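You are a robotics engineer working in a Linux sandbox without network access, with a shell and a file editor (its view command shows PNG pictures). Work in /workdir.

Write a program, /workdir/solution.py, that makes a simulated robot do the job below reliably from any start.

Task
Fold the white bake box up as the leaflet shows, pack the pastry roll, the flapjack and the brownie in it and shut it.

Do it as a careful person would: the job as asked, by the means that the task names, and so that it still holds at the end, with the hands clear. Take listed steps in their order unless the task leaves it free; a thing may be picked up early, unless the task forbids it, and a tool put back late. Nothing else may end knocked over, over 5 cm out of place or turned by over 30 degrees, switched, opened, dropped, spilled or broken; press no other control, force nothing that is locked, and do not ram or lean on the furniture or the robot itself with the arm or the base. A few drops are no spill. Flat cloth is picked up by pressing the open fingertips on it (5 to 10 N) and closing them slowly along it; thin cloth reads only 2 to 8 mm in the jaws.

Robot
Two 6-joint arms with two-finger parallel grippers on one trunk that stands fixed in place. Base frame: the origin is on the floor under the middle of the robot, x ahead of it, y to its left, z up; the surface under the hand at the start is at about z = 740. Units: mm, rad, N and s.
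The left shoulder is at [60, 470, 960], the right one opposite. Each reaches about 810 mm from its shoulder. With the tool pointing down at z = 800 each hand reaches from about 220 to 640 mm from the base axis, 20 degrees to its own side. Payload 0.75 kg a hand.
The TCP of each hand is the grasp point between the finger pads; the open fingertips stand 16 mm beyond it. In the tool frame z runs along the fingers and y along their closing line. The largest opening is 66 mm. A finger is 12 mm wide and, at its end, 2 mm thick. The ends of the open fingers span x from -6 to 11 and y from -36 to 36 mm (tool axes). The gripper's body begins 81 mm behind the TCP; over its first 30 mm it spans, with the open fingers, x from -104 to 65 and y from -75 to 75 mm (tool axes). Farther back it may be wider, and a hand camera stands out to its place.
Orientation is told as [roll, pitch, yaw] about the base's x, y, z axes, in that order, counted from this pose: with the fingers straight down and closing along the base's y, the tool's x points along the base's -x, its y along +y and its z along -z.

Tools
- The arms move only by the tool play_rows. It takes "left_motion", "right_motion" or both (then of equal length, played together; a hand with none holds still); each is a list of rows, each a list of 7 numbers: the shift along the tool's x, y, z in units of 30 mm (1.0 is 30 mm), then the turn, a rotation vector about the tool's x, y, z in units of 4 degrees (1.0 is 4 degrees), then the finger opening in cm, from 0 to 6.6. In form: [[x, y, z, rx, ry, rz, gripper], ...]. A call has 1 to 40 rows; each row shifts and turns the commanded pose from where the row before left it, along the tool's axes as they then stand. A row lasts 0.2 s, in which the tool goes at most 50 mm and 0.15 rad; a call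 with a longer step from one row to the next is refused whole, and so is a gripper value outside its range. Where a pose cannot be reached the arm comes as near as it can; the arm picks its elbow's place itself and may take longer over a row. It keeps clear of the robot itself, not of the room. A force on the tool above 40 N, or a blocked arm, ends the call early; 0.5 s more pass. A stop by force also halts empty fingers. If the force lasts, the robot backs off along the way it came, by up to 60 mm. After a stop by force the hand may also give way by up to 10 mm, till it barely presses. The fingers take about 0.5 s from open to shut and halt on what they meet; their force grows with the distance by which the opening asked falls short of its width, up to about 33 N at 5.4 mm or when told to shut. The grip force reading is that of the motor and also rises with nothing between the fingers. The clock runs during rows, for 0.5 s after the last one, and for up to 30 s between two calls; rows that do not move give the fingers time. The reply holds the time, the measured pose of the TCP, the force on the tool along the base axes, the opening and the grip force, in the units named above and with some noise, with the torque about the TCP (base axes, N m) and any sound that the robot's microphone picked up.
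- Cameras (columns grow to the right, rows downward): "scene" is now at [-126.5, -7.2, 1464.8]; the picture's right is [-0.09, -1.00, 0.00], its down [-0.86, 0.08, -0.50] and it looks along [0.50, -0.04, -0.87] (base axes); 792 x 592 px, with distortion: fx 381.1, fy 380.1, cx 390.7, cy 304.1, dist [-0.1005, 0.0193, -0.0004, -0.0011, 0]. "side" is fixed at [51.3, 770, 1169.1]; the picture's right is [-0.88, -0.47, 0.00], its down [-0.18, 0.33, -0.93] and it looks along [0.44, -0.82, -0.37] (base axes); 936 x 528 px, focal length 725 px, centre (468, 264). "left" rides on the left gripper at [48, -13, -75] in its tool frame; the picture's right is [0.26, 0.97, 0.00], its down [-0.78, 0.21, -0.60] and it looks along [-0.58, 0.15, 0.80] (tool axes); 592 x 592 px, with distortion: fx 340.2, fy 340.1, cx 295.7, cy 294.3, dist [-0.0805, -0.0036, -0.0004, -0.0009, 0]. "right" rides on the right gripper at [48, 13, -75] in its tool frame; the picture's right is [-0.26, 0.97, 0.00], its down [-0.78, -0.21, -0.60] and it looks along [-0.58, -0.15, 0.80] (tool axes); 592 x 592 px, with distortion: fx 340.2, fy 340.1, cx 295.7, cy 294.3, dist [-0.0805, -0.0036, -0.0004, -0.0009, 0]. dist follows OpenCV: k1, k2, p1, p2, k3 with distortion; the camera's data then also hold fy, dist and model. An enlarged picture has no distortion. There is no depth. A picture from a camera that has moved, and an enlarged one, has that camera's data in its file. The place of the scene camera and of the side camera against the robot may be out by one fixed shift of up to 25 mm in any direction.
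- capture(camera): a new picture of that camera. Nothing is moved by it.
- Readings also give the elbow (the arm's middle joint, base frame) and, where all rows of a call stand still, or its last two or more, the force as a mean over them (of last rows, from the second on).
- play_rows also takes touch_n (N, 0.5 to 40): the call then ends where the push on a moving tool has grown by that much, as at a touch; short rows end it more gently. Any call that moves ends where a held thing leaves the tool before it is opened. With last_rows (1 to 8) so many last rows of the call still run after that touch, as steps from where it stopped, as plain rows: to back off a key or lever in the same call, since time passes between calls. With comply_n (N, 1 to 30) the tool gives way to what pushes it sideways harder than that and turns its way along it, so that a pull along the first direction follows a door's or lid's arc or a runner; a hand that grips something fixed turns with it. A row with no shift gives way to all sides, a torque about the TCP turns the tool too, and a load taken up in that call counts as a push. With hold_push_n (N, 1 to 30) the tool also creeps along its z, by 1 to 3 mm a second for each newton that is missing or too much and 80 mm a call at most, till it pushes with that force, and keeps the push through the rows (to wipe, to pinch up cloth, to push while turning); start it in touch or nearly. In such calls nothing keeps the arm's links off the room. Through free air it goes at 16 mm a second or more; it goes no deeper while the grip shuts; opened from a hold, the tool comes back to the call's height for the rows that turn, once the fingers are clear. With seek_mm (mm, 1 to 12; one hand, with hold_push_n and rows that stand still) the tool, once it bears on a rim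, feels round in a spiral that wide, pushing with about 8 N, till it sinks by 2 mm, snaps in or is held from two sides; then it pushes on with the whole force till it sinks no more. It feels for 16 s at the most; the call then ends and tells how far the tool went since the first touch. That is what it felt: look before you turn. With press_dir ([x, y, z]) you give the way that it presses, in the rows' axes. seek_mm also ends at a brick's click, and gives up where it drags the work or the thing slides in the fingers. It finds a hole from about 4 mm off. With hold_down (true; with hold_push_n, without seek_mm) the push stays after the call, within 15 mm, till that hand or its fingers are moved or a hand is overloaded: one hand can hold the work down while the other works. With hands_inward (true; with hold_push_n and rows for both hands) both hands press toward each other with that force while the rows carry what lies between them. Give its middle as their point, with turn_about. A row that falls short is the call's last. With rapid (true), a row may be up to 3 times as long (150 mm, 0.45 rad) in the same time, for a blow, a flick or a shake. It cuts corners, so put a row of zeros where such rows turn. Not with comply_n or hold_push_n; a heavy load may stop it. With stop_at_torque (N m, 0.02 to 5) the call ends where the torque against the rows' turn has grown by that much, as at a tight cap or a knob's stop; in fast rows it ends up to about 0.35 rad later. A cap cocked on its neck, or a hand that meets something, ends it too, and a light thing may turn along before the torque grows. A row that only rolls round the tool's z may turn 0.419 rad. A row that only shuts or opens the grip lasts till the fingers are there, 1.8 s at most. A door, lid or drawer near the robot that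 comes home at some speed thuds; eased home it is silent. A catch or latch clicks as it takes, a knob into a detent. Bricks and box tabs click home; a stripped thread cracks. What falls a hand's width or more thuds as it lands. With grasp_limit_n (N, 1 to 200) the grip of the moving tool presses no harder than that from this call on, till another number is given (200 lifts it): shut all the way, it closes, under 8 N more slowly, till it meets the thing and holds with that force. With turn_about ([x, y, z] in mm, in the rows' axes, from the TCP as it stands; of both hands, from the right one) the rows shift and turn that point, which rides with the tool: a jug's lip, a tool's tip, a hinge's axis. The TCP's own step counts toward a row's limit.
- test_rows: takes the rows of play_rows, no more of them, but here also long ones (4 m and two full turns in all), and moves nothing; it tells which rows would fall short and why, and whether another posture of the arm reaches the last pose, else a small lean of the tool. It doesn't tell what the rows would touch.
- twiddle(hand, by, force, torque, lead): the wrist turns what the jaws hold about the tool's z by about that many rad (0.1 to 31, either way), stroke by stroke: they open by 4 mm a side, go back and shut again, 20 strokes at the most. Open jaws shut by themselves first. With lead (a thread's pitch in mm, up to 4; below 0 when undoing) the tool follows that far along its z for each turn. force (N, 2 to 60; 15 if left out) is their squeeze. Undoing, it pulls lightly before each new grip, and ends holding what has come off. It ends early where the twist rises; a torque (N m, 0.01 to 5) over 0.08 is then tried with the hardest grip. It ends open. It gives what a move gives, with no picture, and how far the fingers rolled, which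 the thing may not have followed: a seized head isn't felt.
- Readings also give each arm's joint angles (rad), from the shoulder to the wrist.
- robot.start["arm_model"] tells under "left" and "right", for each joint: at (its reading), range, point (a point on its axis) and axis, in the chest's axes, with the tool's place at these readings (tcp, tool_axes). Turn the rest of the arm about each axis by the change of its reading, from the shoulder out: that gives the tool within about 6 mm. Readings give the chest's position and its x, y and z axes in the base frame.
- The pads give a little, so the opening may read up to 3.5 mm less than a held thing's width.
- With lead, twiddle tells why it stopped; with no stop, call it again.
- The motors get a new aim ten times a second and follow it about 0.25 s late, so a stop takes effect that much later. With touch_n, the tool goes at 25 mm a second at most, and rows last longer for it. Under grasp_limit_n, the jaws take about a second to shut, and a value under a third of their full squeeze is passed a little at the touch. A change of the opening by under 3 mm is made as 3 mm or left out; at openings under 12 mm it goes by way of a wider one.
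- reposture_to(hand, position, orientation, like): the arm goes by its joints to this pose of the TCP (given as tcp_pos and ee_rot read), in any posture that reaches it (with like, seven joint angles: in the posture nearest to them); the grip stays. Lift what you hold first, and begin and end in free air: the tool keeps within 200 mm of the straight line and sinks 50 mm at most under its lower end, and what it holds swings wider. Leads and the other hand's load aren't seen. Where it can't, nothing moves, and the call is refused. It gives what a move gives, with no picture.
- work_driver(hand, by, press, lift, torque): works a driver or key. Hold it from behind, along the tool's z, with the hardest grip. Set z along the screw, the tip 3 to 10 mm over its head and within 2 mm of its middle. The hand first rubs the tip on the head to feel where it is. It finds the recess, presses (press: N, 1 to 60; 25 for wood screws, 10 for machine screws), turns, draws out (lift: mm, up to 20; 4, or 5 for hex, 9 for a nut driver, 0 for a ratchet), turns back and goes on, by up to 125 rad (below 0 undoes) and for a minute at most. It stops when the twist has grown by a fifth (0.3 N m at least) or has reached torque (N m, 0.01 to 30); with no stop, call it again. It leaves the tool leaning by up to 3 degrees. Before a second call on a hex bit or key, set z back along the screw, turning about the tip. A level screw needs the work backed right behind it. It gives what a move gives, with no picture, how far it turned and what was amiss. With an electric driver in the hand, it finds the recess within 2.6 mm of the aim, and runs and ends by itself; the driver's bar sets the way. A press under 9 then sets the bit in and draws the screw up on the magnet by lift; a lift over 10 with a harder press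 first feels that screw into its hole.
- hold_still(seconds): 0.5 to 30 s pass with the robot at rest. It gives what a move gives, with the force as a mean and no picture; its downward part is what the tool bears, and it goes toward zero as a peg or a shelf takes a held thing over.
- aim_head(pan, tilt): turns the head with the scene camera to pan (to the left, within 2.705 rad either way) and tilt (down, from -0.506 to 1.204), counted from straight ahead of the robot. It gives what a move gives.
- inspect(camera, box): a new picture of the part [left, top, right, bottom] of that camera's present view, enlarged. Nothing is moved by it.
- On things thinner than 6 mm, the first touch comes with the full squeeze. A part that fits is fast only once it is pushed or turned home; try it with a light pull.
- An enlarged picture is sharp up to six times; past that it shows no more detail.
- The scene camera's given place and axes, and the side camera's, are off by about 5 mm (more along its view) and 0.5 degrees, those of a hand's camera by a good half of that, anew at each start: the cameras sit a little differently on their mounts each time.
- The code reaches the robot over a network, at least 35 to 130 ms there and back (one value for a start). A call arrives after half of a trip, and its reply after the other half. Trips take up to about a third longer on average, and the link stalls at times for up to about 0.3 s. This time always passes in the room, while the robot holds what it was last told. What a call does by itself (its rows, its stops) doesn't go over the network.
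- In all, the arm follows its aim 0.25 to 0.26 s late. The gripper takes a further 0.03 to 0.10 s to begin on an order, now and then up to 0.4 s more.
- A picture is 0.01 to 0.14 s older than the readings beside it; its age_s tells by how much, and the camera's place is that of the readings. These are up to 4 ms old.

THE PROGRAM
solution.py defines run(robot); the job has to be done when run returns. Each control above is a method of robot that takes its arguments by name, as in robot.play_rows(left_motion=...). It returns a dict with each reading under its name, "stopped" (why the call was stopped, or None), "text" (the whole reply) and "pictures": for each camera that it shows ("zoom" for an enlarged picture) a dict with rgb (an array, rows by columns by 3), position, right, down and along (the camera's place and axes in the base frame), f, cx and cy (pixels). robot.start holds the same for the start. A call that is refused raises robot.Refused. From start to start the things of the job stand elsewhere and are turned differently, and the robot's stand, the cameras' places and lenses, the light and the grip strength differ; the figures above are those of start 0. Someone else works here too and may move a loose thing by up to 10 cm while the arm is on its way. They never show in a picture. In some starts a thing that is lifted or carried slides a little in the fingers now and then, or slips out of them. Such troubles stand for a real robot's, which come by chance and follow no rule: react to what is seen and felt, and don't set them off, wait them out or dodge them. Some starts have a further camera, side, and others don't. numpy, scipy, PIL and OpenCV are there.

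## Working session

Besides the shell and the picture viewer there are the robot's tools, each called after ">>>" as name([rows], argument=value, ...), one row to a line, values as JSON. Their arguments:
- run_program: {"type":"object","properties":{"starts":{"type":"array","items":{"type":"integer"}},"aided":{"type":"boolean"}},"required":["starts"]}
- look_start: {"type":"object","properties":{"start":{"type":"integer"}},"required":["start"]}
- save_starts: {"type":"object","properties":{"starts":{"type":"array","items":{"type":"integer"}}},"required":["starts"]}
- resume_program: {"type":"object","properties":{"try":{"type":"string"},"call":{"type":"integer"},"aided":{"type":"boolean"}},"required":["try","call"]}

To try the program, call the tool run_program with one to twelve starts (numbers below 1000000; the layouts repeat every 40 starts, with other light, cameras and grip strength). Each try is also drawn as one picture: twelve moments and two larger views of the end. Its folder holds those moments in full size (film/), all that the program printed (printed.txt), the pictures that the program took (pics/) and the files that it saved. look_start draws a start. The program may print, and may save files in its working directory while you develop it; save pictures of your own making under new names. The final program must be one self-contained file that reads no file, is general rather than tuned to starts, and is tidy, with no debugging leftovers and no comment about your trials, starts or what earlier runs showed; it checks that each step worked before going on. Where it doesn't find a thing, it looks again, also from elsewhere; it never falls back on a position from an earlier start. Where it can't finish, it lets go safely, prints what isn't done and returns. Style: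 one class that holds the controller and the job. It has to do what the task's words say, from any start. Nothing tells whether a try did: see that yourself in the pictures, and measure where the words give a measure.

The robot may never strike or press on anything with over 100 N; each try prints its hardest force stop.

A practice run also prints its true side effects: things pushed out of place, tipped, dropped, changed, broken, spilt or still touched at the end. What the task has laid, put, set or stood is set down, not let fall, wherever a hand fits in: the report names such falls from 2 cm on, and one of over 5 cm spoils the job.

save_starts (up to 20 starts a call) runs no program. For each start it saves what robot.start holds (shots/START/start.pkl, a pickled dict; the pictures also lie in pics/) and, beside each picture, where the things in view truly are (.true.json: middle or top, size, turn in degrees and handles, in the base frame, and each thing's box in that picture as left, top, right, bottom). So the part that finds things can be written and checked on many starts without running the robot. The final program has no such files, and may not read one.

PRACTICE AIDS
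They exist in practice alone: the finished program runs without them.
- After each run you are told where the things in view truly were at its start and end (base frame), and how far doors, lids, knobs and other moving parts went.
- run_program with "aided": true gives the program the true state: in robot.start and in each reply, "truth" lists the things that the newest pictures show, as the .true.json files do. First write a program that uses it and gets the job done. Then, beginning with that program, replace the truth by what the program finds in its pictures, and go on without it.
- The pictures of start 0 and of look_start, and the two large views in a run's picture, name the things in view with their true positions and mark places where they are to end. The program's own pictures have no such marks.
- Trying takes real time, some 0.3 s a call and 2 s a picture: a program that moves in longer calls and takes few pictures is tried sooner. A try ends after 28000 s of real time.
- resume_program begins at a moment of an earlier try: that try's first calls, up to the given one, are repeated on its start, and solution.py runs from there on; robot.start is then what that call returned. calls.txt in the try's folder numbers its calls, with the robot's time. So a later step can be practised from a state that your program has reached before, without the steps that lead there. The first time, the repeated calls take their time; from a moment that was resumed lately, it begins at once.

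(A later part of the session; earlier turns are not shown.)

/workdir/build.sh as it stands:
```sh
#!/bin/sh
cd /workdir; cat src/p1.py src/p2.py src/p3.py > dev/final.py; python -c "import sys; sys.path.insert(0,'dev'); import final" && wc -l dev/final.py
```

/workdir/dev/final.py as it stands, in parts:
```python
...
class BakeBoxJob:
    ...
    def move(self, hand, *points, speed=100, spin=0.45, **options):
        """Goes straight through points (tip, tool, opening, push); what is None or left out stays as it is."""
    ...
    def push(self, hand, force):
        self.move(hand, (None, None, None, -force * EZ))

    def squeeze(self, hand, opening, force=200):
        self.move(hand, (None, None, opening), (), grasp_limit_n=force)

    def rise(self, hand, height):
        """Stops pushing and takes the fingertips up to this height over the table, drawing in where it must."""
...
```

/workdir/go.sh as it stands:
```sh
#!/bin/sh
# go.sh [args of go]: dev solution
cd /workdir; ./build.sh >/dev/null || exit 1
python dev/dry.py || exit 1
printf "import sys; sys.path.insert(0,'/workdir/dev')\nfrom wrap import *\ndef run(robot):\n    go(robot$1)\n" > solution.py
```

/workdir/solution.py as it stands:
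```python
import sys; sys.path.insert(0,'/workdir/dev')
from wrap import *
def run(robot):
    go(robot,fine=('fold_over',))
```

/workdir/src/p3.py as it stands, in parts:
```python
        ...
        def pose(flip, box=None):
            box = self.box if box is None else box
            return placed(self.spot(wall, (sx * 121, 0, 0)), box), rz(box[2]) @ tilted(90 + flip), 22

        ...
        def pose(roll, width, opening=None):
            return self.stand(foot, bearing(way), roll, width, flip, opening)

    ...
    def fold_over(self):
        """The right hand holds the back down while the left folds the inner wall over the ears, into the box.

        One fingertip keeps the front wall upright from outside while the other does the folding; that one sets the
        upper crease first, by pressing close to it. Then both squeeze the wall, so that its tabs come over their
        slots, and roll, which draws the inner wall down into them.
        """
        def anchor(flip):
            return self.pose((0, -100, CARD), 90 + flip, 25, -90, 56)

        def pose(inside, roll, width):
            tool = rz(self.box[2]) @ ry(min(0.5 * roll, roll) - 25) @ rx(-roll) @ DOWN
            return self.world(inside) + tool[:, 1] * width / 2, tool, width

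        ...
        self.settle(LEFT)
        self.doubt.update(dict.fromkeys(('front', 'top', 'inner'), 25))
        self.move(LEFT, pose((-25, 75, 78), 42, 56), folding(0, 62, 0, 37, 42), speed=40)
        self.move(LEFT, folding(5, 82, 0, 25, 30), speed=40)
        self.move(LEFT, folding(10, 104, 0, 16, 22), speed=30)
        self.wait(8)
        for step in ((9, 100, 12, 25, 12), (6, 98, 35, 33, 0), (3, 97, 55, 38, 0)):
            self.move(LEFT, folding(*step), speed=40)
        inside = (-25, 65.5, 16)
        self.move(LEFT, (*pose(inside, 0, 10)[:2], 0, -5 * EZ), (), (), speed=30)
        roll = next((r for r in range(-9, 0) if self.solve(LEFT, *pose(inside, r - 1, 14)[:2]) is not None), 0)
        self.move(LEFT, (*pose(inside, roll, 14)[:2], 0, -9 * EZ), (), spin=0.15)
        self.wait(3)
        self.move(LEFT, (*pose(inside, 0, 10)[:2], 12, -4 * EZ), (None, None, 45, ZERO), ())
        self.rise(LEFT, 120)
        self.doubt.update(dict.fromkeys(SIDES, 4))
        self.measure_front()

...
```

>>> run_program(starts=[4,39,3,25,34,2], aided=true)

```text
start 4: the program ran to its end; ended at 1553 s after 640 calls; force stops 0; side effects: none; picture: runs/071_start4/film.png
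truly, at the start (base frame, mm): white bake box middle [480.0, -137.0, 741.0], turned -173.0 degrees; pastry roll middle [571.0, 193.0, 758.0], turned -68.0 degrees; white bake box inside top [480.0, -139.0, 743.0], turned -173.0 degrees; flapjack middle [500.0, 169.0, 755.0], turned -77.0 degrees; brownie middle [426.0, 145.0, 756.0], turned -64.0 degrees; white bake box right side middle [364.0, -151.0, 741.0], turned to 0.0 degrees (shut 90.0, open 0.0); white bake box right back ear middle [376.0, -250.0, 741.0], turned to 0.0 degrees (shut 90.0, open 0.0); white bake box back wall middle [492.0, -236.0, 741.0], turned to -0.0 degrees (shut 90.0, open 0.0); white bake box right front ear middle [352.0, -52.0, 741.0], turned to -0.0 degrees (shut 90.0, open 0.0); white bake box right lid wing middle [398.0, -346.0, 741.0], turned to 0.0 degrees (shut 90.0, open 0.0); white bake box front wall middle [468.0, -38.0, 741.0], turned to -0.0 degrees (shut 90.0, open 0.0); white bake box wall top middle [465.0, -9.0, 741.0], turned to -0.0 degrees (shut 90.0, open 0.0); white bake box lid middle [503.0, -330.0, 741.0], turned to 0.0 degrees (shut 90.0, open 0.0); white bake box inner wall middle [462.0, 19.0, 741.0], turned to -0.0 degrees (shut 90.0, open 0.0); baking sheet middle [500.0, 169.0, 744.0], turned -72.0 degrees; white bake box left side middle [597.0, -123.0, 741.0], turned to 0.0 degrees (shut 90.0, open 0.0)
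truly, at the end (base frame, mm): white bake box middle [361.0, -116.0, 742.0], turned -179.0 degrees; pastry roll middle [571.0, 193.0, 758.0], turned -68.0 degrees; white bake box inside top [361.0, -118.0, 743.0], turned -179.0 degrees; flapjack middle [500.0, 169.0, 755.0], turned -77.0 degrees; brownie middle [426.0, 145.0, 756.0], turned -64.0 degrees; white bake box lid flap middle [367.0, -400.0, 742.0], turned to -0.0 degrees (shut 90.0, open 0.0); orange t-shirt middle [584.0, 454.0, 775.0], its own corners (two of the hem, then the upper outer ends) [[644.0, 478.0, 741.0], [593.0, 431.0, 741.0], [478.0, 465.0, 741.0], [560.0, 493.0, 741.0]], the middle of its top edge [568.0, 475.0, 817.0], 17% lying open; white bake box right lid wing middle [259.0, -316.0, 742.0], turned to 0.2 degrees (shut 90.0, open 0.0); white bake box lid middle [365.0, -310.0, 742.0], turned to 0.0 degrees (shut 90.0, open 0.0); white bake box left lid wing middle [471.0, -311.0, 742.0], turned to 0.2 degrees (shut 90.0, open 0.0); white bake box back wall middle [363.0, -216.0, 742.0], turned to -0.0 degrees (shut 90.0, open 0.0); white bake box right back ear middle [296.0, -189.0, 770.0], turned to 89.5 degrees (shut 90.0, open 0.0); baking sheet middle [500.0, 169.0, 744.0], turned -72.0 degrees; white bake box left back ear middle [427.0, -186.0, 769.0], turned to 89.3 degrees (shut 90.0, open 0.0)
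truly, parts that move: white bake box right side turns from 90 (shut) to 0 (open) degrees: 0 at the start, 0 to 140.1 on the way, 83.1 at the end; white bake box right back ear turns from 90 (shut) to 0 (open) degrees: 0 at the start, -8.2 to 152.4 on the way, 89.5 at the end; white bake box back wall turns from 90 (shut) to 0 (open) degrees: -0 at the start, -1 to 2.6 on the way, -0 at the end; white bake box right front ear turns from 90 (shut) to 0 (open) degrees: -0 at the start, -7.9 to 143.4 on the way, 84.8 at the end; white bake box right lid wing turns from 90 (shut) to 0 (open) degrees: 0 at the start, 0 to 0.2 on the way, 0.2 at the end; white bake box front wall turns from 90 (shut) to 0 (open) degrees: -0 at the start, -3.3 to 92.4 on the way, 51.7 at the end; white bake box wall top turns from 90 (shut) to 0 (open) degrees: -0 at the start, -0.3 to 76.3 on the way, 43.8 at the end; white bake box lid turns from 90 (shut) to 0 (open) degrees: 0 at the start, -0.1 to 0.5 on the way, 0 at the end
[636] stopped, as 4 tries did not do it; not done: lock the front wall, fold the right wing, fold the left wing, fold the flap, raise the back wall, pack the pastry roll, pack the flapjack, pack the brownie, shut the lid
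ended at step 10 call 640 time 1552.5

start 39: the program ran to its end; ended at 2617 s after 1097 calls; force stops 1, the hardest at 40 N; side effects: none; picture: runs/071_start39/film.png
truly, at the start (base frame, mm): white bake box middle [423.0, -261.0, 741.0], turned 153.0 degrees; pastry roll middle [309.0, 189.0, 758.0], turned 11.0 degrees; white bake box inside top [422.0, -262.0, 743.0], turned 153.0 degrees; flapjack middle [318.0, 114.0, 755.0], turned 2.0 degrees; brownie middle [327.0, 37.0, 756.0], turned 15.0 degrees; baking sheet middle [318.0, 114.0, 744.0], turned 7.0 degrees; white bake box right front ear middle [365.0, -118.0, 741.0], turned to -0.0 degrees (shut 90.0, open 0.0); white bake box right side middle [318.0, -207.0, 741.0], turned to 0.0 degrees (shut 90.0, open 0.0); white bake box front wall middle [468.0, -172.0, 741.0], turned to -0.0 degrees (shut 90.0, open 0.0); white bake box right back ear middle [273.0, -295.0, 741.0], turned to 0.0 degrees (shut 90.0, open 0.0); white bake box wall top middle [482.0, -146.0, 741.0], turned to -0.0 degrees (shut 90.0, open 0.0); white bake box inner wall middle [495.0, -121.0, 741.0], turned to -0.0 degrees (shut 90.0, open 0.0); white bake box back wall middle [377.0, -349.0, 741.0], turned to -0.0 degrees (shut 90.0, open 0.0); white bake box right lid wing middle [237.0, -387.0, 741.0], turned to 0.0 degrees (shut 90.0, open 0.0); white bake box left front ear middle [572.0, -226.0, 741.0], turned to -0.0 degrees (shut 90.0, open 0.0); white bake box left side middle [527.0, -315.0, 741.0], turned to 0.0 degrees (shut 90.0, open 0.0)
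truly, at the end (base frame, mm): white bake box middle [358.0, -130.0, 741.0], turned -157.0 degrees; pastry roll middle [305.0, -157.0, 757.0], turned -61.0 degrees; white bake box inside top [359.0, -131.0, 743.0], turned -157.0 degrees; flapjack middle [413.0, -115.0, 754.0], turned -72.0 degrees; brownie middle [361.0, -133.0, 755.0], turned 24.0 degrees; orange t-shirt middle [534.0, 404.0, 775.0], its own corners (two of the hem, then the upper outer ends) [[594.0, 428.0, 741.0], [543.0, 381.0, 741.0], [428.0, 415.0, 741.0], [510.0, 443.0, 741.0]], the middle of its top edge [518.0, 425.0, 817.0], 17% lying open; white bake box right back ear middle [327.0, -219.0, 767.0], turned to 89.5 degrees (shut 90.0, open 0.0); white bake box back wall middle [387.0, -199.0, 767.0], turned to 87.6 degrees (shut 90.0, open 0.0); white bake box right lid wing middle [280.0, -167.0, 772.0], turned to 89.5 degrees (shut 90.0, open 0.0); white bake box right side middle [274.0, -165.0, 767.0], turned to 89.4 degrees (shut 90.0, open 0.0); baking sheet middle [317.0, 116.0, 744.0], turned 7.0 degrees
truly, parts that move: white bake box right front ear turns from 90 (shut) to 0 (open) degrees: -0 at the start, -11.2 to 142.5 on the way, 89.6 at the end; white bake box right side turns from 90 (shut) to 0 (open) degrees: 0 at the start, 0 to 141.6 on the way, 89.4 at the end; white bake box front wall turns from 90 (shut) to 0 (open) degrees: -0 at the start, -1.5 to 92.9 on the way, 89.4 at the end; white bake box right back ear turns from 90 (shut) to 0 (open) degrees: 0 at the start, -11.4 to 152.6 on the way, 89.5 at the end; white bake box wall top turns from 90 (shut) to 0 (open) degrees: -0 at the start, -0.5 to 96.8 on the way, 87.3 at the end; white bake box inner wall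 turns from 90 (shut) to 0 (open) degrees: -0 at the start, -1.4 to 109.4 on the way, 91.9 at the end; white bake box back wall turns from 90 (shut) to 0 (open) degrees: -0 at the start, -0.3 to 90.6 on the way, 87.6 at the end; white bake box right lid wing turns from 90 (shut) to 0 (open) degrees: 0 at the start, 0 to 155.7 on the way, 89.5 at the end
[345] trying again, as the left hand cannot reach [ 366. -202.  826.]
[898] trying again, as stopped in row 2 (right hand): the force on the tool passed its limit at 40 N (the readings are from after the stop); the commanded pose is now the measured one
ended at step 19 call 1097 time 2617.1

start 3: the program ran to its end; ended at 2249 s after 936 calls; force stops 0; side effects: none; picture: runs/071_start3/film.png
truly, at the start (base frame, mm): white bake box middle [444.0, -196.0, 741.0], turned 24.0 degrees; pastry roll middle [509.0, 335.0, 758.0], turned -6.0 degrees; white bake box inside top [443.0, -194.0, 743.0], turned 24.0 degrees; flapjack middle [496.0, 262.0, 755.0], turned -15.0 degrees; brownie middle [483.0, 185.0, 756.0], turned -2.0 degrees; white bake box left lid wing middle [267.0, -58.0, 741.0], turned to 0.0 degrees (shut 90.0, open 0.0); white bake box left back ear middle [297.0, -152.0, 741.0], turned to 0.0 degrees (shut 90.0, open 0.0); baking sheet middle [496.0, 262.0, 744.0], turned -10.0 degrees; white bake box lid middle [366.0, -18.0, 741.0], turned to 0.0 degrees (shut 90.0, open 0.0); white bake box lid flap middle [330.0, 64.0, 741.0], turned to 0.0 degrees (shut 90.0, open 0.0); white bake box back wall middle [404.0, -105.0, 741.0], turned to -0.0 degrees (shut 90.0, open 0.0); white bake box left side middle [336.0, -243.0, 741.0], turned to 0.0 degrees (shut 90.0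, open 0.0); white bake box right lid wing middle [462.0, 27.0, 741.0], turned to 0.0 degrees (shut 90.0, open 0.0); white bake box right back ear middle [511.0, -58.0, 741.0], turned to 0.0 degrees (shut 90.0, open 0.0); white bake box left front ear middle [377.0, -335.0, 741.0], turned to -0.0 degrees (shut 90.0, open 0.0); white bake box right side middle [551.0, -149.0, 741.0], turned to 0.0 degrees (shut 90.0, open 0.0)
truly, at the end (base frame, mm): white bake box middle [360.0, -125.0, 741.0], turned -160.0 degrees; pastry roll middle [306.0, -156.0, 757.0], turned -63.0 degrees; white bake box inside top [360.0, -127.0, 743.0], turned -160.0 degrees; flapjack middle [412.0, -115.0, 754.0], turned -74.0 degrees; brownie middle [361.0, -134.0, 755.0], turned -69.0 degrees; orange t-shirt middle [584.0, 554.0, 775.0], its own corners (two of the hem, then the upper outer ends) [[643.0, 579.0, 741.0], [593.0, 531.0, 741.0], [478.0, 565.0, 741.0], [559.0, 593.0, 741.0]], the middle of its top edge [568.0, 575.0, 817.0], 17% lying open; baking sheet middle [496.0, 262.0, 744.0], turned -10.0 degrees; lens cloth middle [537.0, -776.0, 756.0], its own corners [[509.0, -701.0, 741.0], [518.0, -782.0, 741.0], [602.0, -892.0, 741.0], [479.0, -802.0, 741.0]], 24% lying open; white bake box right back ear middle [325.0, -214.0, 767.0], turned to 89.5 degrees (shut 90.0, open 0.0); white bake box back wall middle [385.0, -196.0, 767.0], turned to 87.6 degrees (shut 90.0, open 0.0); white bake box right lid wing middle [279.0, -160.0, 771.0], turned to 87.9 degrees (shut 90.0, open 0.0)
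truly, parts that move: white bake box left lid wing turns from 90 (shut) to 0 (open) degrees: 0 at the start, 0 to 160.3 on the way, 89.8 at the end; white bake box left back ear turns from 90 (shut) to 0 (open) degrees: 0 at the start, -6.8 to 152.2 on the way, 89.5 at the end; white bake box lid turns from 90 (shut) to 0 (open) degrees: 0 at the start, -0.5 to 93.9 on the way, 93.9 at the end; white bake box lid flap turns from 90 (shut) to 0 (open) degrees: 0 at the start, 0 to 120.6 on the way, 85.8 at the end; white bake box back wall turns from 90 (shut) to 0 (open) degrees: -0 at the start, -0.8 to 90.5 on the way, 87.6 at the end; white bake box left side turns from 90 (shut) to 0 (open) degrees: 0 at the start, 0 to 139.4 on the way, 89.5 at the end; white bake box right lid wing turns from 90 (shut) to 0 (open) degrees: 0 at the start, 0 to 160.2 on the way, 87.9 at the end; white bake box right back ear turns from 90 (shut) to 0 (open) degrees: 0 at the start, -9.9 to 152.5 on the way, 89.5 at the end
[403] trying again, as the left hand cannot reach [ 371. -201.  826.]
ended at step 19 call 936 time 2248.9

start 25: the program ran to its end; ended at 2308 s after 964 calls; force stops 1, the hardest at 41 N; side effects: none; picture: runs/071_start25/film.png
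truly, at the start (base frame, mm): white bake box middle [492.0, -261.0, 741.0], turned -153.0 degrees; pastry roll middle [656.0, 132.0, 758.0], turned -103.0 degrees; white bake box inside top [493.0, -262.0, 743.0], turned -153.0 degrees; flapjack middle [584.0, 154.0, 755.0], turned -112.0 degrees; brownie middle [509.0, 176.0, 756.0], turned -99.0 degrees; white bake box right front ear middle [342.0, -224.0, 741.0], turned to -0.0 degrees (shut 90.0, open 0.0); white bake box right side middle [387.0, -313.0, 741.0], turned to 0.0 degrees (shut 90.0, open 0.0); white bake box front wall middle [447.0, -171.0, 741.0], turned to -0.0 degrees (shut 90.0, open 0.0); white bake box wall top middle [434.0, -146.0, 741.0], turned to -0.0 degrees (shut 90.0, open 0.0); white bake box inner wall middle [421.0, -120.0, 741.0], turned to -0.0 degrees (shut 90.0, open 0.0); white bake box right back ear middle [432.0, -402.0, 741.0], turned to 0.0 degrees (shut 90.0, open 0.0); white bake box back wall middle [537.0, -350.0, 741.0], turned to -0.0 degrees (shut 90.0, open 0.0); white bake box left front ear middle [552.0, -119.0, 741.0], turned to -0.0 degrees (shut 90.0, open 0.0); white bake box left side middle [597.0, -208.0, 741.0], turned to 0.0 degrees (shut 90.0, open 0.0); white bake box right lid wing middle [485.0, -485.0, 741.0], turned to 0.0 degrees (shut 90.0, open 0.0); white bake box left back ear middle [641.0, -297.0, 741.0], turned to 0.0 degrees (shut 90.0, open 0.0)
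truly, at the end (base frame, mm): white bake box middle [359.0, -132.0, 741.0], turned -160.0 degrees; pastry roll middle [308.0, -161.0, 757.0], turned -60.0 degrees; white bake box inside top [359.0, -134.0, 743.0], turned -160.0 degrees; flapjack middle [412.0, -118.0, 754.0], turned -74.0 degrees; brownie middle [361.0, -140.0, 755.0], turned -160.0 degrees; orange t-shirt middle [634.0, 454.0, 775.0], its own corners (two of the hem, then the upper outer ends) [[694.0, 478.0, 741.0], [643.0, 431.0, 741.0], [528.0, 465.0, 741.0], [610.0, 493.0, 741.0]], the middle of its top edge [618.0, 475.0, 817.0], 17% lying open; white bake box right back ear middle [324.0, -221.0, 767.0], turned to 89.5 degrees (shut 90.0, open 0.0); white bake box back wall middle [385.0, -203.0, 767.0], turned to 87.6 degrees (shut 90.0, open 0.0); white bake box right lid wing middle [278.0, -167.0, 771.0], turned to 87.9 degrees (shut 90.0, open 0.0); white bake box right side middle [273.0, -164.0, 767.0], turned to 89.6 degrees (shut 90.0, open 0.0)
truly, parts that move: white bake box right front ear turns from 90 (shut) to 0 (open) degrees: -0 at the start, -6.7 to 143.5 on the way, 89.6 at the end; white bake box right side turns from 90 (shut) to 0 (open) degrees: 0 at the start, 0 to 139.3 on the way, 89.6 at the end; white bake box front wall turns from 90 (shut) to 0 (open) degrees: -0 at the start, -1.7 to 93.5 on the way, 89.4 at the end; white bake box wall top turns from 90 (shut) to 0 (open) degrees: -0 at the start, -0.5 to 97.2 on the way, 89.2 at the end; white bake box inner wall turns from 90 (shut) to 0 (open) degrees: -0 at the start, -0 to 109.5 on the way, 90 at the end; white bake box right back ear turns from 90 (shut) to 0 (open) degrees: 0 at the start, -6.7 to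 151.9 on the way, 89.5 at the end; white bake box back wall turns from 90 (shut) to 0 (open) degrees: -0 at the start, -1 to 90.5 on the way, 87.6 at the end; white bake box left front ear turns from 90 (shut) to 0 (open) degrees: -0 at the start, -19.2 to 141.3 on the way, 89.6 at the end
[497] trying again, as stopped in row 2 (right hand): the force on the tool passed its limit at 41 N (the readings are from after the stop); the commanded pose is now the measured one
[781] trying again, as the left hand cannot reach [655. 128. 755.]
[800] trying again, as the left hand cannot reach [655. 127. 755.]
ended at step 19 call 964 time 2308.1

start 34: the program ran to its end; ended at 2268 s after 959 calls; force stops 0; side effects: none; picture: runs/071_start34/film.png
truly, at the start (base frame, mm): white bake box middle [436.0, -118.0, 741.0], turned -166.0 degrees; pastry roll middle [610.0, 177.0, 758.0], turned -86.0 degrees; white bake box inside top [436.0, -119.0, 743.0], turned -166.0 degrees; flapjack middle [535.0, 177.0, 755.0], turned -95.0 degrees; brownie middle [457.0, 177.0, 756.0], turned -82.0 degrees; white bake box right side middle [322.0, -145.0, 741.0], turned to 0.0 degrees (shut 90.0, open 0.0); white bake box right front ear middle [298.0, -48.0, 741.0], turned to -0.0 degrees (shut 90.0, open 0.0); white bake box front wall middle [412.0, -21.0, 741.0], turned to -0.0 degrees (shut 90.0, open 0.0); baking sheet middle [535.0, 177.0, 744.0], turned -90.0 degrees; white bake box right back ear middle [346.0, -242.0, 741.0], turned to 0.0 degrees (shut 90.0, open 0.0); white bake box wall top middle [405.0, 7.0, 741.0], turned to -0.0 degrees (shut 90.0, open 0.0); white bake box inner wall middle [398.0, 35.0, 741.0], turned to -0.0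 degrees (shut 90.0, open 0.0); white bake box back wall middle [460.0, -214.0, 741.0], turned to -0.0 degrees (shut 90.0, open 0.0); white bake box left side middle [549.0, -90.0, 741.0], turned to 0.0 degrees (shut 90.0, open 0.0); white bake box left front ear middle [525.0, 8.0, 741.0], turned to -0.0 degrees (shut 90.0, open 0.0); white bake box right lid wing middle [380.0, -335.0, 741.0], turned to 0.0 degrees (shut 90.0, open 0.0)
truly, at the end (base frame, mm): white bake box middle [364.0, -134.0, 741.0], turned -161.0 degrees; pastry roll middle [310.0, -161.0, 757.0], turned -63.0 degrees; white bake box inside top [364.0, -136.0, 743.0], turned -161.0 degrees; flapjack middle [418.0, -118.0, 754.0], turned -74.0 degrees; brownie middle [365.0, -141.0, 755.0], turned -161.0 degrees; orange t-shirt middle [584.0, 504.0, 775.0], its own corners (two of the hem, then the upper outer ends) [[644.0, 528.0, 741.0], [593.0, 481.0, 741.0], [478.0, 515.0, 741.0], [560.0, 543.0, 741.0]], the middle of its top edge [568.0, 525.0, 817.0], 17% lying open; white bake box right back ear middle [327.0, -222.0, 767.0], turned to 89.4 degrees (shut 90.0, open 0.0); lens cloth middle [537.0, -826.0, 756.0], its own corners [[509.0, -752.0, 741.0], [517.0, -833.0, 741.0], [601.0, -942.0, 741.0], [479.0, -852.0, 741.0]], 24% lying open; white bake box back wall middle [388.0, -205.0, 767.0], turned to 87.6 degrees (shut 90.0, open 0.0); white bake box right lid wing middle [282.0, -167.0, 771.0], turned to 87.9 degrees (shut 90.0, open 0.0); baking sheet middle [535.0, 177.0, 744.0], turned -90.0 degrees; white bake box right side middle [277.0, -164.0, 767.0], turned to 89.5 degrees (shut 90.0, open 0.0)
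truly, parts that move: white bake box right side turns from 90 (shut) to 0 (open) degrees: 0 at the start, 0 to 139.5 on the way, 89.5 at the end; white bake box right front ear turns from 90 (shut) to 0 (open) degrees: -0 at the start, -6.7 to 142.9 on the way, 89.6 at the end; white bake box front wall turns from 90 (shut) to 0 (open) degrees: -0 at the start, -2.1 to 93.9 on the way, 89.4 at the end; white bake box right back ear turns from 90 (shut) to 0 (open) degrees: 0 at the start, -6.9 to 152.1 on the way, 89.4 at the end; white bake box wall top turns from 90 (shut) to 0 (open) degrees: -0 at the start, -0.5 to 97.3 on the way, 89.6 at the end; white bake box inner wall turns from 90 (shut) to 0 (open) degrees: -0 at the start, -0 to 108.9 on the way, 89.6 at the end; white bake box back wall turns from 90 (shut) to 0 (open) degrees: -0 at the start, -1 to 90.5 on the way, 87.6 at the end; white bake box left side turns from 90 (shut) to 0 (open) degrees: 0 at the start, 0 to 143.9 on the way, 89.5 at the end
[377] trying again, as the left hand cannot reach [ 370. -196.  826.]
[406] trying again, as the left hand cannot reach [ 372. -203.  826.]
ended at step 19 call 959 time 2267.5

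start 2: the program ran to its end; ended at 3008 s after 1327 calls; force stops 2, the hardest at 40 N; side effects: none; picture: runs/071_start2/film.png
truly, at the start (base frame, mm): white bake box middle [417.0, -145.0, 741.0], turned -175.0 degrees; pastry roll middle [467.0, 250.0, 758.0], turned 52.0 degrees; white bake box inside top [417.0, -147.0, 743.0], turned -175.0 degrees; flapjack middle [523.0, 200.0, 755.0], turned 43.0 degrees; brownie middle [581.0, 147.0, 756.0], turned 56.0 degrees; white bake box right side middle [300.0, -155.0, 741.0], turned to 0.0 degrees (shut 90.0, open 0.0); white bake box right front ear middle [291.0, -56.0, 741.0], turned to -0.0 degrees (shut 90.0, open 0.0); white bake box right back ear middle [309.0, -254.0, 741.0], turned to 0.0 degrees (shut 90.0, open 0.0); white bake box front wall middle [408.0, -45.0, 741.0], turned to -0.0 degrees (shut 90.0, open 0.0); white bake box wall top middle [405.0, -17.0, 741.0], turned to -0.0 degrees (shut 90.0, open 0.0); white bake box back wall middle [426.0, -244.0, 741.0], turned to -0.0 degrees (shut 90.0, open 0.0); white bake box inner wall middle [403.0, 12.0, 741.0], turned to -0.0 degrees (shut 90.0, open 0.0); white bake box left side middle [533.0, -134.0, 741.0], turned to 0.0 degrees (shut 90.0, open 0.0); white bake box right lid wing middle [328.0, -351.0, 741.0], turned to 0.0 degrees (shut 90.0, open 0.0); white bake box left front ear middle [524.0, -35.0, 741.0], turned to -0.0 degrees (shut 90.0, open 0.0); white bake box lid middle [434.0, -338.0, 741.0], turned to 0.0 degrees (shut 90.0, open 0.0)
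truly, at the end (base frame, mm): white bake box middle [363.0, -106.0, 741.0], turned -160.0 degrees; pastry roll middle [314.0, -137.0, 757.0], turned -67.0 degrees; white bake box inside top [363.0, -107.0, 743.0], turned -160.0 degrees; flapjack middle [417.0, -95.0, 754.0], turned -73.0 degrees; brownie middle [365.0, -111.0, 755.0], turned 19.0 degrees; orange t-shirt middle [534.0, 504.0, 775.0], its own corners (two of the hem, then the upper outer ends) [[594.0, 528.0, 741.0], [543.0, 481.0, 741.0], [428.0, 515.0, 741.0], [510.0, 543.0, 741.0]], the middle of its top edge [518.0, 525.0, 817.0], 17% lying open; white bake box right lid wing middle [310.0, -215.0, 853.0], turned to 89.3 degrees (shut 90.0, open 0.0); white bake box lid flap middle [392.0, -187.0, 933.0], turned to 45.6 degrees (shut 90.0, open 0.0); white bake box lid middle [398.0, -204.0, 850.0], turned to 41.2 degrees (shut 90.0, open 0.0); lens cloth middle [487.0, -826.0, 756.0], its own corners [[459.0, -752.0, 741.0], [467.0, -833.0, 741.0], [551.0, -942.0, 741.0], [429.0, -852.0, 741.0]], 24% lying open; white bake box right back ear middle [328.0, -194.0, 767.0], turned to 89.4 degrees (shut 90.0, open 0.0); baking sheet middle [523.0, 200.0, 744.0], turned 48.0 degrees; white bake box back wall middle [394.0, -191.0, 761.0], turned to 50.4 degrees (shut 90.0, open 0.0)
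truly, parts that move: white bake box right side turns from 90 (shut) to 0 (open) degrees: 0 at the start, 0 to 141.1 on the way, 89.8 at the end; white bake box right front ear turns from 90 (shut) to 0 (open) degrees: -0 at the start, -10.1 to 143.2 on the way, 89.6 at the end; white bake box right back ear turns from 90 (shut) to 0 (open) degrees: 0 at the start, -10.3 to 152.6 on the way, 89.4 at the end; white bake box front wall turns from 90 (shut) to 0 (open) degrees: -0 at the start, -1.3 to 92.6 on the way, 89.4 at the end; white bake box wall top turns from 90 (shut) to 0 (open) degrees: -0 at the start, -0.5 to 97.3 on the way, 87.7 at the end; white bake box back wall turns from 90 (shut) to 0 (open) degrees: -0 at the start, -0.6 to 90.9 on the way, 50.4 at the end; white bake box inner wall turns from 90 (shut) to 0 (open) degrees: -0 at the start, -1 to 109 on the way, 91.5 at the end; white bake box left side turns from 90 (shut) to 0 (open) degrees: 0 at the start, 0 to 144.1 on the way, 89.9 at the end
[396] trying again, as the left hand cannot reach [ 366. -203.  826.]
[1218] trying again, as stopped in row 2 (right hand): the force on the tool passed its limit at 40 N (the readings are from after the stop); the commanded pose is now the measured one
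[1255] trying again, as stopped in row 2 (right hand): the force on the tool passed its limit at 40 N (the readings are from after the stop); the commanded pose is now the measured one
[1323] stopped, as 6 tries did not do it; not done: shut the lid
ended at step 18 call 1327 time 3007.9
```

```bash
cd /workdir && cp dev/final.py dev/final_071.py; n=$(grep "=== 10" runs/071_start4/log.txt | tr -d '[' | cut -d']' -f1); ./lg 071_start4 $((n-12)) $((n+135)) v | cut -c1-150 | grep -v -E "swing<|rise<|descend<"
```

```text
[434] ~raise_front: fr86 to20 in11 LS85 LFE89 RFE89 | l -17,48,86 lag 6,2,3 w46 g0
[436] ~raise_front: fr49 to14 in8 LFE84 RFE85 | l -17,131,106 lag 1,-1,3 w46 g0
[446] look fr .97/.97/.98: fr(48) to(23) in(0) LS84
[446] = end: LS84 LBE90 RS82 RBE90
[446] === 10 lock the front wall t=1056
[446] * try (lock_front)
[446] * try (place)
[450] look r .97/.97: to14(23) in8(0)
[452] ~squeeze<carry_box: RS89 RFE86 | r -95,-0,31 lag 0,-1,-1 w2 g17
[453] ~carry_box: TILT1 | r -112,113,31 lag 2,1,0 w2 g17
[454] ~squeeze<carry_box: RS83 RFE85 | r -95,-0,31 lag 1,2,-0 w22 g0
[459] look .99/.99: to(23) in(0)
[463] look r .99/.99:
[468] ~land<fold_over: | r -0,-100,3 lag 1,0,1 w56 g0
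[469] look .97/.97:
[472] ~fold_over: | l -24,159,55 lag 0,4,-2 w56 g0
[476] ~fold_over: TILT1 fr92 to39 in18 LFE112 RFE107 | l -24,56,58 lag 1,1,3 w53 g0
[477] ~fold_over: to58 in26 LFE101 RFE103 | l -23,59,51 lag 1,-0,-0 w38 g2
[478] ~fold_over: fr88 to76 in85 LFE89 RS88 RFE89 | l -24,63,45 lag -4,7,-19 w26 g3
[480] ~fold_over: to73 | l -24,59,41 lag -8,9,-26 w33 g1
[481] ~fold_over: in81 | l -25,58,31 lag -6,4,-15 w33 g0
[482] ~fold_over: in84 | l -25,61,20 lag -5,1,-6 w28 g3
[483] ~fold_over: fr90 to71 in110 | l -25,70,16 lag -3,1,-6 w8 g24
[484] ~fold_over: | l -25,70,16 lag -3,1,-5 w8 g24
[485] ~fold_over: | l -25,70,16 lag -3,1,-5 w8 g24
[486] ~fold_over: | l -26,72,17 lag -2,-0,-6 w10 g31
[488] ~fold_over: TILT1 | l -25,71,16 lag -3,2,-7 w13 g1
[489] ~fold_over: TILT1 fr88 to62 in94 | l -25,71,16 lag -2,0,-2 w45 g1
[490] ~fold_over: TILT1 | l -25,71,16 lag -2,0,-2 w45 g2
[501] look 1/1: fr(51) to(61) in(47) LS(86)
[501] * try (lock_front)
[505] look r 1/1: fr(49) in64(48)
[509] ~land<fold_over: | r 0,-100,3 lag 1,0,1 w56 g0
[510] look .98/.98: in(50)
[513] ~fold_over: | l -24,111,55 lag -1,-2,2 w56 g0
[516] ~fold_over: fr89 LFE91 RFE93 | l -24,56,58 lag 2,0,2 w53 g1
[517] ~fold_over: fr84 in72 LFE89 RFE89 | l -23,59,51 lag -2,4,-10 w38 g1
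[518] ~fold_over: fr88 to49 in97 RS86 | l -24,63,45 lag -4,3,-14 w27 g4
[520] ~fold_over: to63 RS88 | l -24,59,41 lag -7,9,-27 w34 g0
[521] ~fold_over: in93 | l -25,58,31 lag -4,4,-16 w34 g1
[522] ~fold_over: in95 | l -25,61,20 lag -4,1,-7 w29 g1
[523] ~fold_over: fr90 to68 in112 | l -25,70,16 lag -1,1,-9 w8 g33
[524] ~fold_over: | l -25,70,16 lag -1,1,-8 w8 g33
[525] ~fold_over: | l -25,70,16 lag -1,1,-8 w8 g33
[526] ~fold_over: | l -26,72,17 lag -3,-1,-9 w10 g33
[528] ~fold_over: TILT1 | l -25,70,16 lag -5,3,-10 w13 g1
[529] ~fold_over: TILT1 fr88 to62 in96 | l -25,70,16 lag -3,1,-2 w46 g1
[530] ~fold_over: TILT1 | l -25,70,16 lag -3,0,-2 w46 g1
[541] look .99/.99: to(63)
[541] * try (lock_front)
[545] look r 1/1: in66(49)
[550] ~land<fold_over: | r 0,-100,3 lag 1,-0,1 w56 g1
[551] look .98/.98: in66(50)
[554] ~fold_over: | l -24,111,55 lag -2,-1,-0 w56 g0
[558] ~fold_over: fr85 to42 in65 LFE89 RFE89 | l -24,56,58 lag 3,3,-1 w53 g1
[559] ~fold_over: in74 | l -23,59,51 lag 0,6,-10 w38 g1
[560] ~fold_over: fr89 to55 in103 RS87 | l -24,63,45 lag -4,6,-20 w27 g4
[562] ~fold_over: to63 in100 | l -24,59,41 lag -7,12,-27 w33 g0
[563] ~fold_over: in95 | l -25,58,31 lag -4,6,-17 w33 g0
[564] ~fold_over: in101 | l -25,61,20 lag -3,5,-11 w28 g1
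[565] ~fold_over: TILT1 to67 in113 RS88 | l -25,71,16 lag -3,1,-8 w8 g34
[566] ~fold_over: TILT1 | l -25,71,16 lag -4,2,-8 w8 g33
[567] ~fold_over: TILT1 | l -25,71,16 lag -4,2,-8 w8 g33
[568] ~fold_over: fr90 | l -26,72,17 lag -6,1,-10 w10 g33
[570] ~fold_over: | l -25,70,16 lag -6,4,-10 w13 g1
[571] ~fold_over: TILT2 fr88 to62 in97 ba2 | l -25,70,16 lag -4,3,-3 w45 g1
[572] ~fold_over: TILT2 | l -25,70,16 lag -3,2,-1 w45 g1
```

```bash
cd /workdir && for s in 39 3 25 34 2; do echo "--- $s"; grep -E "~fold_over" runs/071_start$s/log.txt | sed 's/ box [-0-9,]* err [-0-9,.]*//; s/   */ /g; s/~fold_over: //' | sed -n 1,11p | cut -c1-120; done
```

```text
--- 39
[425] | l -24,160,55 lag 1,1,0 w56 g0
[427] TILT2 fr93 to43 in14 ba2 LFE112 RS82 RFE117 | l -24,56,58 lag 5,4,2 w53 g0
[428] fr87 to78 in17 ba0 LS87 LFE95 RS87 RFE93 | l -23,59,51 lag 4,4,-5 w39 g2
[433] fr89 to97 in63 LFE90 RS90 RFE90 | l -24,63,45 lag -4,8,-21 w26 g4
[435] in60 | l -24,59,41 lag -6,10,-25 w34 g2
[436] in57 | l -25,58,31 lag -3,6,-16 w34 g0
[437] in62 LS90 | l -25,61,20 lag -2,3,-8 w27 g2
[438] to71 in109 RS88 | l -25,70,16 lag -1,1,-3 w8 g28
[439] | l -25,70,16 lag -2,2,-4 w8 g28
[440] | l -25,70,16 lag -1,2,-4 w8 g28
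[441] fr90 to73 in107 | l -26,72,17 lag 0,1,-5 w10 g32
--- 3
[485] | l -24,161,55 lag -1,2,0 w56 g0
[489] TILT4 fr93 to48 in10 ba4 LFE108 RFE122 | l -24,56,58 lag 4,0,5 w53 g0
[490] to65 in13 ba-0 RFE108 | l -23,59,51 lag 4,0,2 w38 g2
[491] fr91 in29 | l -24,63,45 lag 5,-1,5 w29 g9
[493] to98 in54 LFE90 RS91 RFE92 | l -24,59,41 lag -5,8,-23 w33 g1
[494] in52 | l -25,58,31 lag -4,4,-13 w33 g1
[495] in56 | l -25,61,20 lag -3,2,-5 w29 g2
[496] fr89 to75 in95 RS88 RFE90 | l -25,71,16 lag -3,-1,-1 w15 g26
[497] to70 in105 | l -25,71,16 lag -3,0,-1 w12 g20
[498] in109 | l -25,71,16 lag -3,2,-1 w8 g33
[499] to73 in107 | l -26,72,17 lag -1,1,-2 w11 g33
--- 25
[391] | l -24,162,55 lag 0,1,-1 w56 g0
[392] TILT3 fr94 to48 in10 ba3 LFE119 RFE119 | l -24,56,58 lag 5,2,1 w52 g0
[393] fr86 to76 in13 ba-0 LS86 LFE97 RS86 RFE98 | l -23,59,51 lag 4,3,-2 w39 g2
[394] fr89 to97 in58 LFE90 RS90 RFE90 | l -24,63,45 lag 1,7,-15 w28 g4
[396] in62 | l -24,59,41 lag -7,10,-24 w35 g0
[397] in59 | l -25,58,31 lag -4,6,-16 w34 g1
[398] in63 | l -25,61,20 lag -4,2,-11 w29 g1
[399] to71 in110 RS88 | l -25,70,16 lag -3,0,-8 w8 g28
[400] | l -25,70,16 lag -3,0,-8 w8 g28
[401] | l -25,70,16 lag -3,1,-8 w8 g28
[402] fr90 to72 in108 | l -26,72,17 lag -2,0,-8 w11 g28
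--- 34
[483] | l -24,162,55 lag 1,1,-0 w56 g0
[484] TILT3 fr94 to38 in17 ba3 LFE119 RFE122 | l -24,56,58 lag 5,3,3 w52 g0
[485] fr91 to61 in20 ba-0 LFE101 RFE101 | l -23,59,51 lag 3,1,-0 w39 g3
[486] fr89 to97 in59 LFE90 RS90 RFE90 | l -24,63,45 lag -0,7,-16 w26 g4
[488] in62 | l -24,59,41 lag -6,10,-24 w34 g1
[489] in58 | l -25,58,31 lag -4,6,-14 w33 g1
[490] | l -25,61,20 lag -3,0,-7 w28 g1
[491] to71 in109 RS88 | l -25,70,16 lag -3,0,-2 w9 g28
[492] | l -25,70,16 lag -3,-0,-2 w8 g29
[493] | l -25,70,16 lag -3,0,-2 w8 g29
[494] fr90 to74 in107 | l -26,72,17 lag -2,-1,-4 w10 g29
--- 2
[475] | l -24,158,55 lag -1,-0,-4 w56 g0
[479] TILT1 fr93 to41 in15 LFE111 RFE112 | l -24,56,58 lag 3,3,2 w52 g0
[480] fr88 to74 in19 LFE96 RS86 RFE97 | l -23,59,51 lag 3,3,-4 w39 g3
[481] to97 in62 LFE90 RS90 RFE90 | l -24,63,45 lag -4,8,-21 w27 g3
[483] | l -24,59,41 lag -6,11,-25 w33 g2
[484] in57 | l -25,58,31 lag -5,6,-15 w33 g0
[485] in63 | l -25,61,20 lag -4,4,-10 w29 g1
[486] fr90 to71 in109 RS88 | l -25,70,16 lag -3,3,-5 w8 g24
[487] | l -25,70,16 lag -3,3,-5 w8 g24
[488] | l -25,70,16 lag -3,2,-5 w8 g24
[489] to73 in107 | l -26,72,17 lag -1,2,-6 w12 g26
```

```bash
cd /workdir && python - <<'E'
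import sys; sys.path.insert(0,'dev'); from sub import sub
s=open('src/p3.py').read()
a=s.index("        inside = (-25, 65.5, 16)"); b=s.index("        self.rise(LEFT, 120)\n        self.doubt.update(dict.fromkeys(SIDES")
s=s[:a]+'''        tip, tool, _ = pose((-25, 65.5, 22), 0, 10)
        self.move(LEFT, (tip, tool, 0, -1 * EZ), (), (), speed=30)
        self.squeeze(LEFT, 0, 8)
        for force in (12, 17, 22):
            if not self.clicked:
                self.push(LEFT, force)
        self.move(LEFT, (None, None, None, -3 * EZ), (None, None, 14), (None, None, 45, ZERO), ())
'''+s[b:]
s=s.replace('''Then both squeeze the wall, so that its tabs come over their
        slots, and roll, which draws the inner wall down into them.''','''Then both squeeze the wall, so that its tabs come over their
        slots, and slide down it under a light grip, which draws the tabs in.''')
open('src/p3.py','w').write(s)
E
./go.sh ",('071_start4',446),until=10,fine=('fold_over',)"
```

```text
dry (388, -37, 4) 534 calls
dry (444, -196, -156) 564 calls
```

>>> resume_program(try="071_start4", call=446, aided=true)

```text
start 4: the program ran to its end; ended at 1248 s after 79 calls; force stops 0; side effects: none; picture: runs/072_start4/film.png
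truly, at the start (base frame, mm): white bake box middle [480.0, -137.0, 741.0], turned -173.0 degrees; pastry roll middle [571.0, 193.0, 758.0], turned -68.0 degrees; white bake box inside top [480.0, -139.0, 743.0], turned -173.0 degrees; flapjack middle [500.0, 169.0, 755.0], turned -77.0 degrees; brownie middle [426.0, 145.0, 756.0], turned -64.0 degrees; white bake box right side middle [364.0, -151.0, 741.0], turned to 0.0 degrees (shut 90.0, open 0.0); white bake box right back ear middle [376.0, -250.0, 741.0], turned to 0.0 degrees (shut 90.0, open 0.0); white bake box back wall middle [492.0, -236.0, 741.0], turned to -0.0 degrees (shut 90.0, open 0.0); white bake box right front ear middle [352.0, -52.0, 741.0], turned to -0.0 degrees (shut 90.0, open 0.0); white bake box right lid wing middle [398.0, -346.0, 741.0], turned to 0.0 degrees (shut 90.0, open 0.0); white bake box front wall middle [468.0, -38.0, 741.0], turned to -0.0 degrees (shut 90.0, open 0.0); white bake box wall top middle [465.0, -9.0, 741.0], turned to -0.0 degrees (shut 90.0, open 0.0); white bake box lid middle [503.0, -330.0, 741.0], turned to 0.0 degrees (shut 90.0, open 0.0); white bake box inner wall middle [462.0, 19.0, 741.0], turned to -0.0 degrees (shut 90.0, open 0.0); baking sheet middle [500.0, 169.0, 744.0], turned -72.0 degrees; white bake box left side middle [597.0, -123.0, 741.0], turned to 0.0 degrees (shut 90.0, open 0.0)
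truly, at the end (base frame, mm): white bake box middle [361.0, -117.0, 742.0], turned 180.0 degrees; pastry roll middle [571.0, 193.0, 758.0], turned -68.0 degrees; white bake box inside top [361.0, -119.0, 743.0], turned 180.0 degrees; flapjack middle [500.0, 169.0, 755.0], turned -77.0 degrees; brownie middle [426.0, 145.0, 756.0], turned -64.0 degrees; white bake box lid flap middle [360.0, -401.0, 741.0], turned to -0.0 degrees (shut 90.0, open 0.0); orange t-shirt middle [584.0, 454.0, 775.0], its own corners (two of the hem, then the upper outer ends) [[644.0, 478.0, 741.0], [593.0, 431.0, 741.0], [478.0, 465.0, 741.0], [560.0, 493.0, 741.0]], the middle of its top edge [568.0, 475.0, 817.0], 17% lying open; white bake box right lid wing middle [254.0, -314.0, 742.0], turned to 0.2 degrees (shut 90.0, open 0.0); white bake box lid middle [361.0, -311.0, 741.0], turned to 0.0 degrees (shut 90.0, open 0.0); white bake box left lid wing middle [467.0, -315.0, 742.0], turned to 0.2 degrees (shut 90.0, open 0.0); white bake box back wall middle [361.0, -217.0, 742.0], turned to -0.1 degrees (shut 90.0, open 0.0); white bake box right back ear middle [298.0, -187.0, 767.0], turned to 89.7 degrees (shut 90.0, open 0.0); baking sheet middle [500.0, 169.0, 744.0], turned -72.0 degrees; white bake box left back ear middle [424.0, -188.0, 767.0], turned to 89.6 degrees (shut 90.0, open 0.0)
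truly, parts that move: white bake box right side turns from 90 (shut) to 0 (open) degrees: 0 at the start, 0 to 140.1 on the way, 89.4 at the end; white bake box right back ear turns from 90 (shut) to 0 (open) degrees: 0 at the start, -8.2 to 152.4 on the way, 89.7 at the end; white bake box back wall turns from 90 (shut) to 0 (open) degrees: -0 at the start, -1 to 2.7 on the way, -0.1 at the end; white bake box right front ear turns from 90 (shut) to 0 (open) degrees: -0 at the start, -7.9 to 143.4 on the way, 89.6 at the end; white bake box right lid wing turns from 90 (shut) to 0 (open) degrees: 0 at the start, 0 to 0.2 on the way, 0.2 at the end; white bake box front wall turns from 90 (shut) to 0 (open) degrees: -0 at the start, -3.3 to 92.5 on the way, 89.4 at the end; white bake box wall top turns from 90 (shut) to 0 (open) degrees: -0 at the start, -0.3 to 97 on the way, 91.3 at the end; white bake box lid turns from 90 (shut) to 0 (open) degrees: 0 at the start, -0.1 to 0.4 on the way, 0 at the end
ended at step 11 call 525 time 1247.8
```

```bash
cd /workdir && ./lg 072_start4 470 560 v | cut -c1-150 | grep -v -E "swing<|rise<|descend<" | head -48
```

```text
[470] ~fold_over: | l -24,159,55 lag -0,2,-2 w56 g0
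[474] ~fold_over: TILT1 fr92 to39 in18 LFE113 RFE108 | l -24,56,58 lag 5,2,2 w53 g0
[475] ~fold_over: fr88 to72 in22 LFE94 RS86 RFE95 | l -23,59,51 lag 3,3,-4 w38 g2
[476] STOP stopped in row 2 (left hand): the held thing left the tool; the commanded pose is now the measured one
[480] ~fold_over: to97 in62 LFE90 RS90 RFE90 | l -24,63,45 lag -4,7,-21 w26 g3
[482] ~fold_over: in59 | l -24,59,41 lag -6,9,-24 w33 g0
[483] ~fold_over: in56 | l -25,58,31 lag -3,5,-15 w33 g1
[484] ~fold_over: in62 | l -25,61,20 lag -3,3,-10 w28 g1
[485] ~fold_over: TILT2 to72 in108 ba2 RS88 | l -25,70,22 lag -2,0,-5 w8 g29
[486] ~fold_over: TILT3 | l -25,70,22 lag -2,-0,-5 w8 g30
[487] ~fold_over: TILT3 | l -25,70,22 lag -2,0,-5 w8 g29
[488] ~squeeze<fold_over: TILT3 | l -25,70,22 lag -2,0,-4 w9 g9
[489] ~push<fold_over: TILT1 ba1 | l -25,70,22 lag -4,1,-9 w9 g8
[490] ~push<fold_over: to76 in105 | l -25,70,22 lag -6,3,-12 w9 g8
[491] <> heard: click, click
[491] ~push<fold_over: to80 in100 | l -25,70,22 lag -7,3,-15 w9 g9
[492] ~fold_over: TILT2 | l -25,70,22 lag -6,3,-11 w9 g8
[493] ~fold_over: | l -25,70,22 lag -3,4,-9 w14 g1
[494] ~fold_over: | l -25,70,22 lag -0,4,-2 w45 g0
[495] ~fold_over: | l -25,70,22 lag -0,4,-1 w45 g0
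[506] look .95/.95: fr(89) to(82) in(98) LS(88) RS(89)
[511] look r .94/.94: to80(82) LFE90(84) RFE90(85)
[516] ~land<seat_front: | r 0,69,55 lag 0,-2,-1 w0 g26
[517] ~push<seat_front: in98 | r 0,69,55 lag 1,-2,-2 w0 g26
[518] ~push<seat_front: to90 in89 | r 0,69,55 lag 1,-2,-3 w0 g25
[519] ~push<seat_front: fr90 | r 0,69,55 lag 1,-3,-3 w0 g26
[525] look .95/.95: to(90) in(90)
[525] = end: LBE90 RBE90
```

```bash
cd /workdir && ./go.sh ",('071_start4',501),until=10,fine=('fold_over',)"
```

```text
dry (388, -37, 4) 534 calls
dry (444, -196, -156) 564 calls
```

>>> resume_program(try="071_start4", call=501, aided=true)

```text
start 4: the program ran to its end; ended at 1700 s after 207 calls; force stops 0; side effects: none; picture: runs/073_start4/film.png
truly, at the start (base frame, mm): white bake box middle [480.0, -137.0, 741.0], turned -173.0 degrees; pastry roll middle [571.0, 193.0, 758.0], turned -68.0 degrees; white bake box inside top [480.0, -139.0, 743.0], turned -173.0 degrees; flapjack middle [500.0, 169.0, 755.0], turned -77.0 degrees; brownie middle [426.0, 145.0, 756.0], turned -64.0 degrees; white bake box right side middle [364.0, -151.0, 741.0], turned to 0.0 degrees (shut 90.0, open 0.0); white bake box right back ear middle [376.0, -250.0, 741.0], turned to 0.0 degrees (shut 90.0, open 0.0); white bake box back wall middle [492.0, -236.0, 741.0], turned to -0.0 degrees (shut 90.0, open 0.0); white bake box right front ear middle [352.0, -52.0, 741.0], turned to -0.0 degrees (shut 90.0, open 0.0); white bake box right lid wing middle [398.0, -346.0, 741.0], turned to 0.0 degrees (shut 90.0, open 0.0); white bake box front wall middle [468.0, -38.0, 741.0], turned to -0.0 degrees (shut 90.0, open 0.0); white bake box wall top middle [465.0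, -9.0, 741.0], turned to -0.0 degrees (shut 90.0, open 0.0); white bake box lid middle [503.0, -330.0, 741.0], turned to 0.0 degrees (shut 90.0, open 0.0); white bake box inner wall middle [462.0, 19.0, 741.0], turned to -0.0 degrees (shut 90.0, open 0.0); baking sheet middle [500.0, 169.0, 744.0], turned -72.0 degrees; white bake box left side middle [597.0, -123.0, 741.0], turned to 0.0 degrees (shut 90.0, open 0.0)
truly, at the end (base frame, mm): white bake box middle [361.0, -113.0, 741.0], turned -179.0 degrees; pastry roll middle [571.0, 193.0, 758.0], turned -68.0 degrees; white bake box inside top [361.0, -115.0, 743.0], turned -179.0 degrees; flapjack middle [500.0, 169.0, 755.0], turned -77.0 degrees; brownie middle [426.0, 145.0, 756.0], turned -64.0 degrees; white bake box lid flap middle [367.0, -397.0, 742.0], turned to -0.0 degrees (shut 90.0, open 0.0); orange t-shirt middle [584.0, 454.0, 775.0], its own corners (two of the hem, then the upper outer ends) [[644.0, 478.0, 741.0], [593.0, 431.0, 741.0], [478.0, 465.0, 741.0], [560.0, 493.0, 741.0]], the middle of its top edge [568.0, 475.0, 817.0], 17% lying open; white bake box right lid wing middle [259.0, -313.0, 742.0], turned to 0.2 degrees (shut 90.0, open 0.0); white bake box lid middle [365.0, -307.0, 742.0], turned to 0.0 degrees (shut 90.0, open 0.0); white bake box left lid wing middle [472.0, -308.0, 742.0], turned to 0.2 degrees (shut 90.0, open 0.0); white bake box back wall middle [363.0, -213.0, 741.0], turned to -0.0 degrees (shut 90.0, open 0.0); white bake box right back ear middle [297.0, -185.0, 770.0], turned to 89.4 degrees (shut 90.0, open 0.0); baking sheet middle [500.0, 169.0, 744.0], turned -72.0 degrees; white bake box left back ear middle [427.0, -183.0, 769.0], turned to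 89.3 degrees (shut 90.0, open 0.0)
truly, parts that move: white bake box right side turns from 90 (shut) to 0 (open) degrees: 0 at the start, 0 to 89.9 on the way, 83.1 at the end; white bake box right back ear turns from 90 (shut) to 0 (open) degrees: 0 at the start, 0 to 89.8 on the way, 89.4 at the end; white bake box back wall turns from 90 (shut) to 0 (open) degrees: -0 at the start, -0 to 4.2 on the way, -0 at the end; white bake box right front ear turns from 90 (shut) to 0 (open) degrees: -0 at the start, -0 to 107.3 on the way, 84.8 at the end; white bake box right lid wing turns from 90 (shut) to 0 (open) degrees: 0 at the start, 0 to 0.2 on the way, 0.2 at the end; white bake box front wall turns from 90 (shut) to 0 (open) degrees: -0 at the start, -0 to 92.4 on the way, 52 at the end; white bake box wall top turns from 90 (shut) to 0 (open) degrees: -0 at the start, -0 to 76.3 on the way, 43.6 at the end; white bake box lid turns from 90 (shut) to 0 (open) degrees: 0 at the start, 0 to 0.6 on the way, 0 at the end
[704] stopped, as 4 tries did not do it; not done: lock the front wall
ended at step 10 call 708 time 1699.6
```

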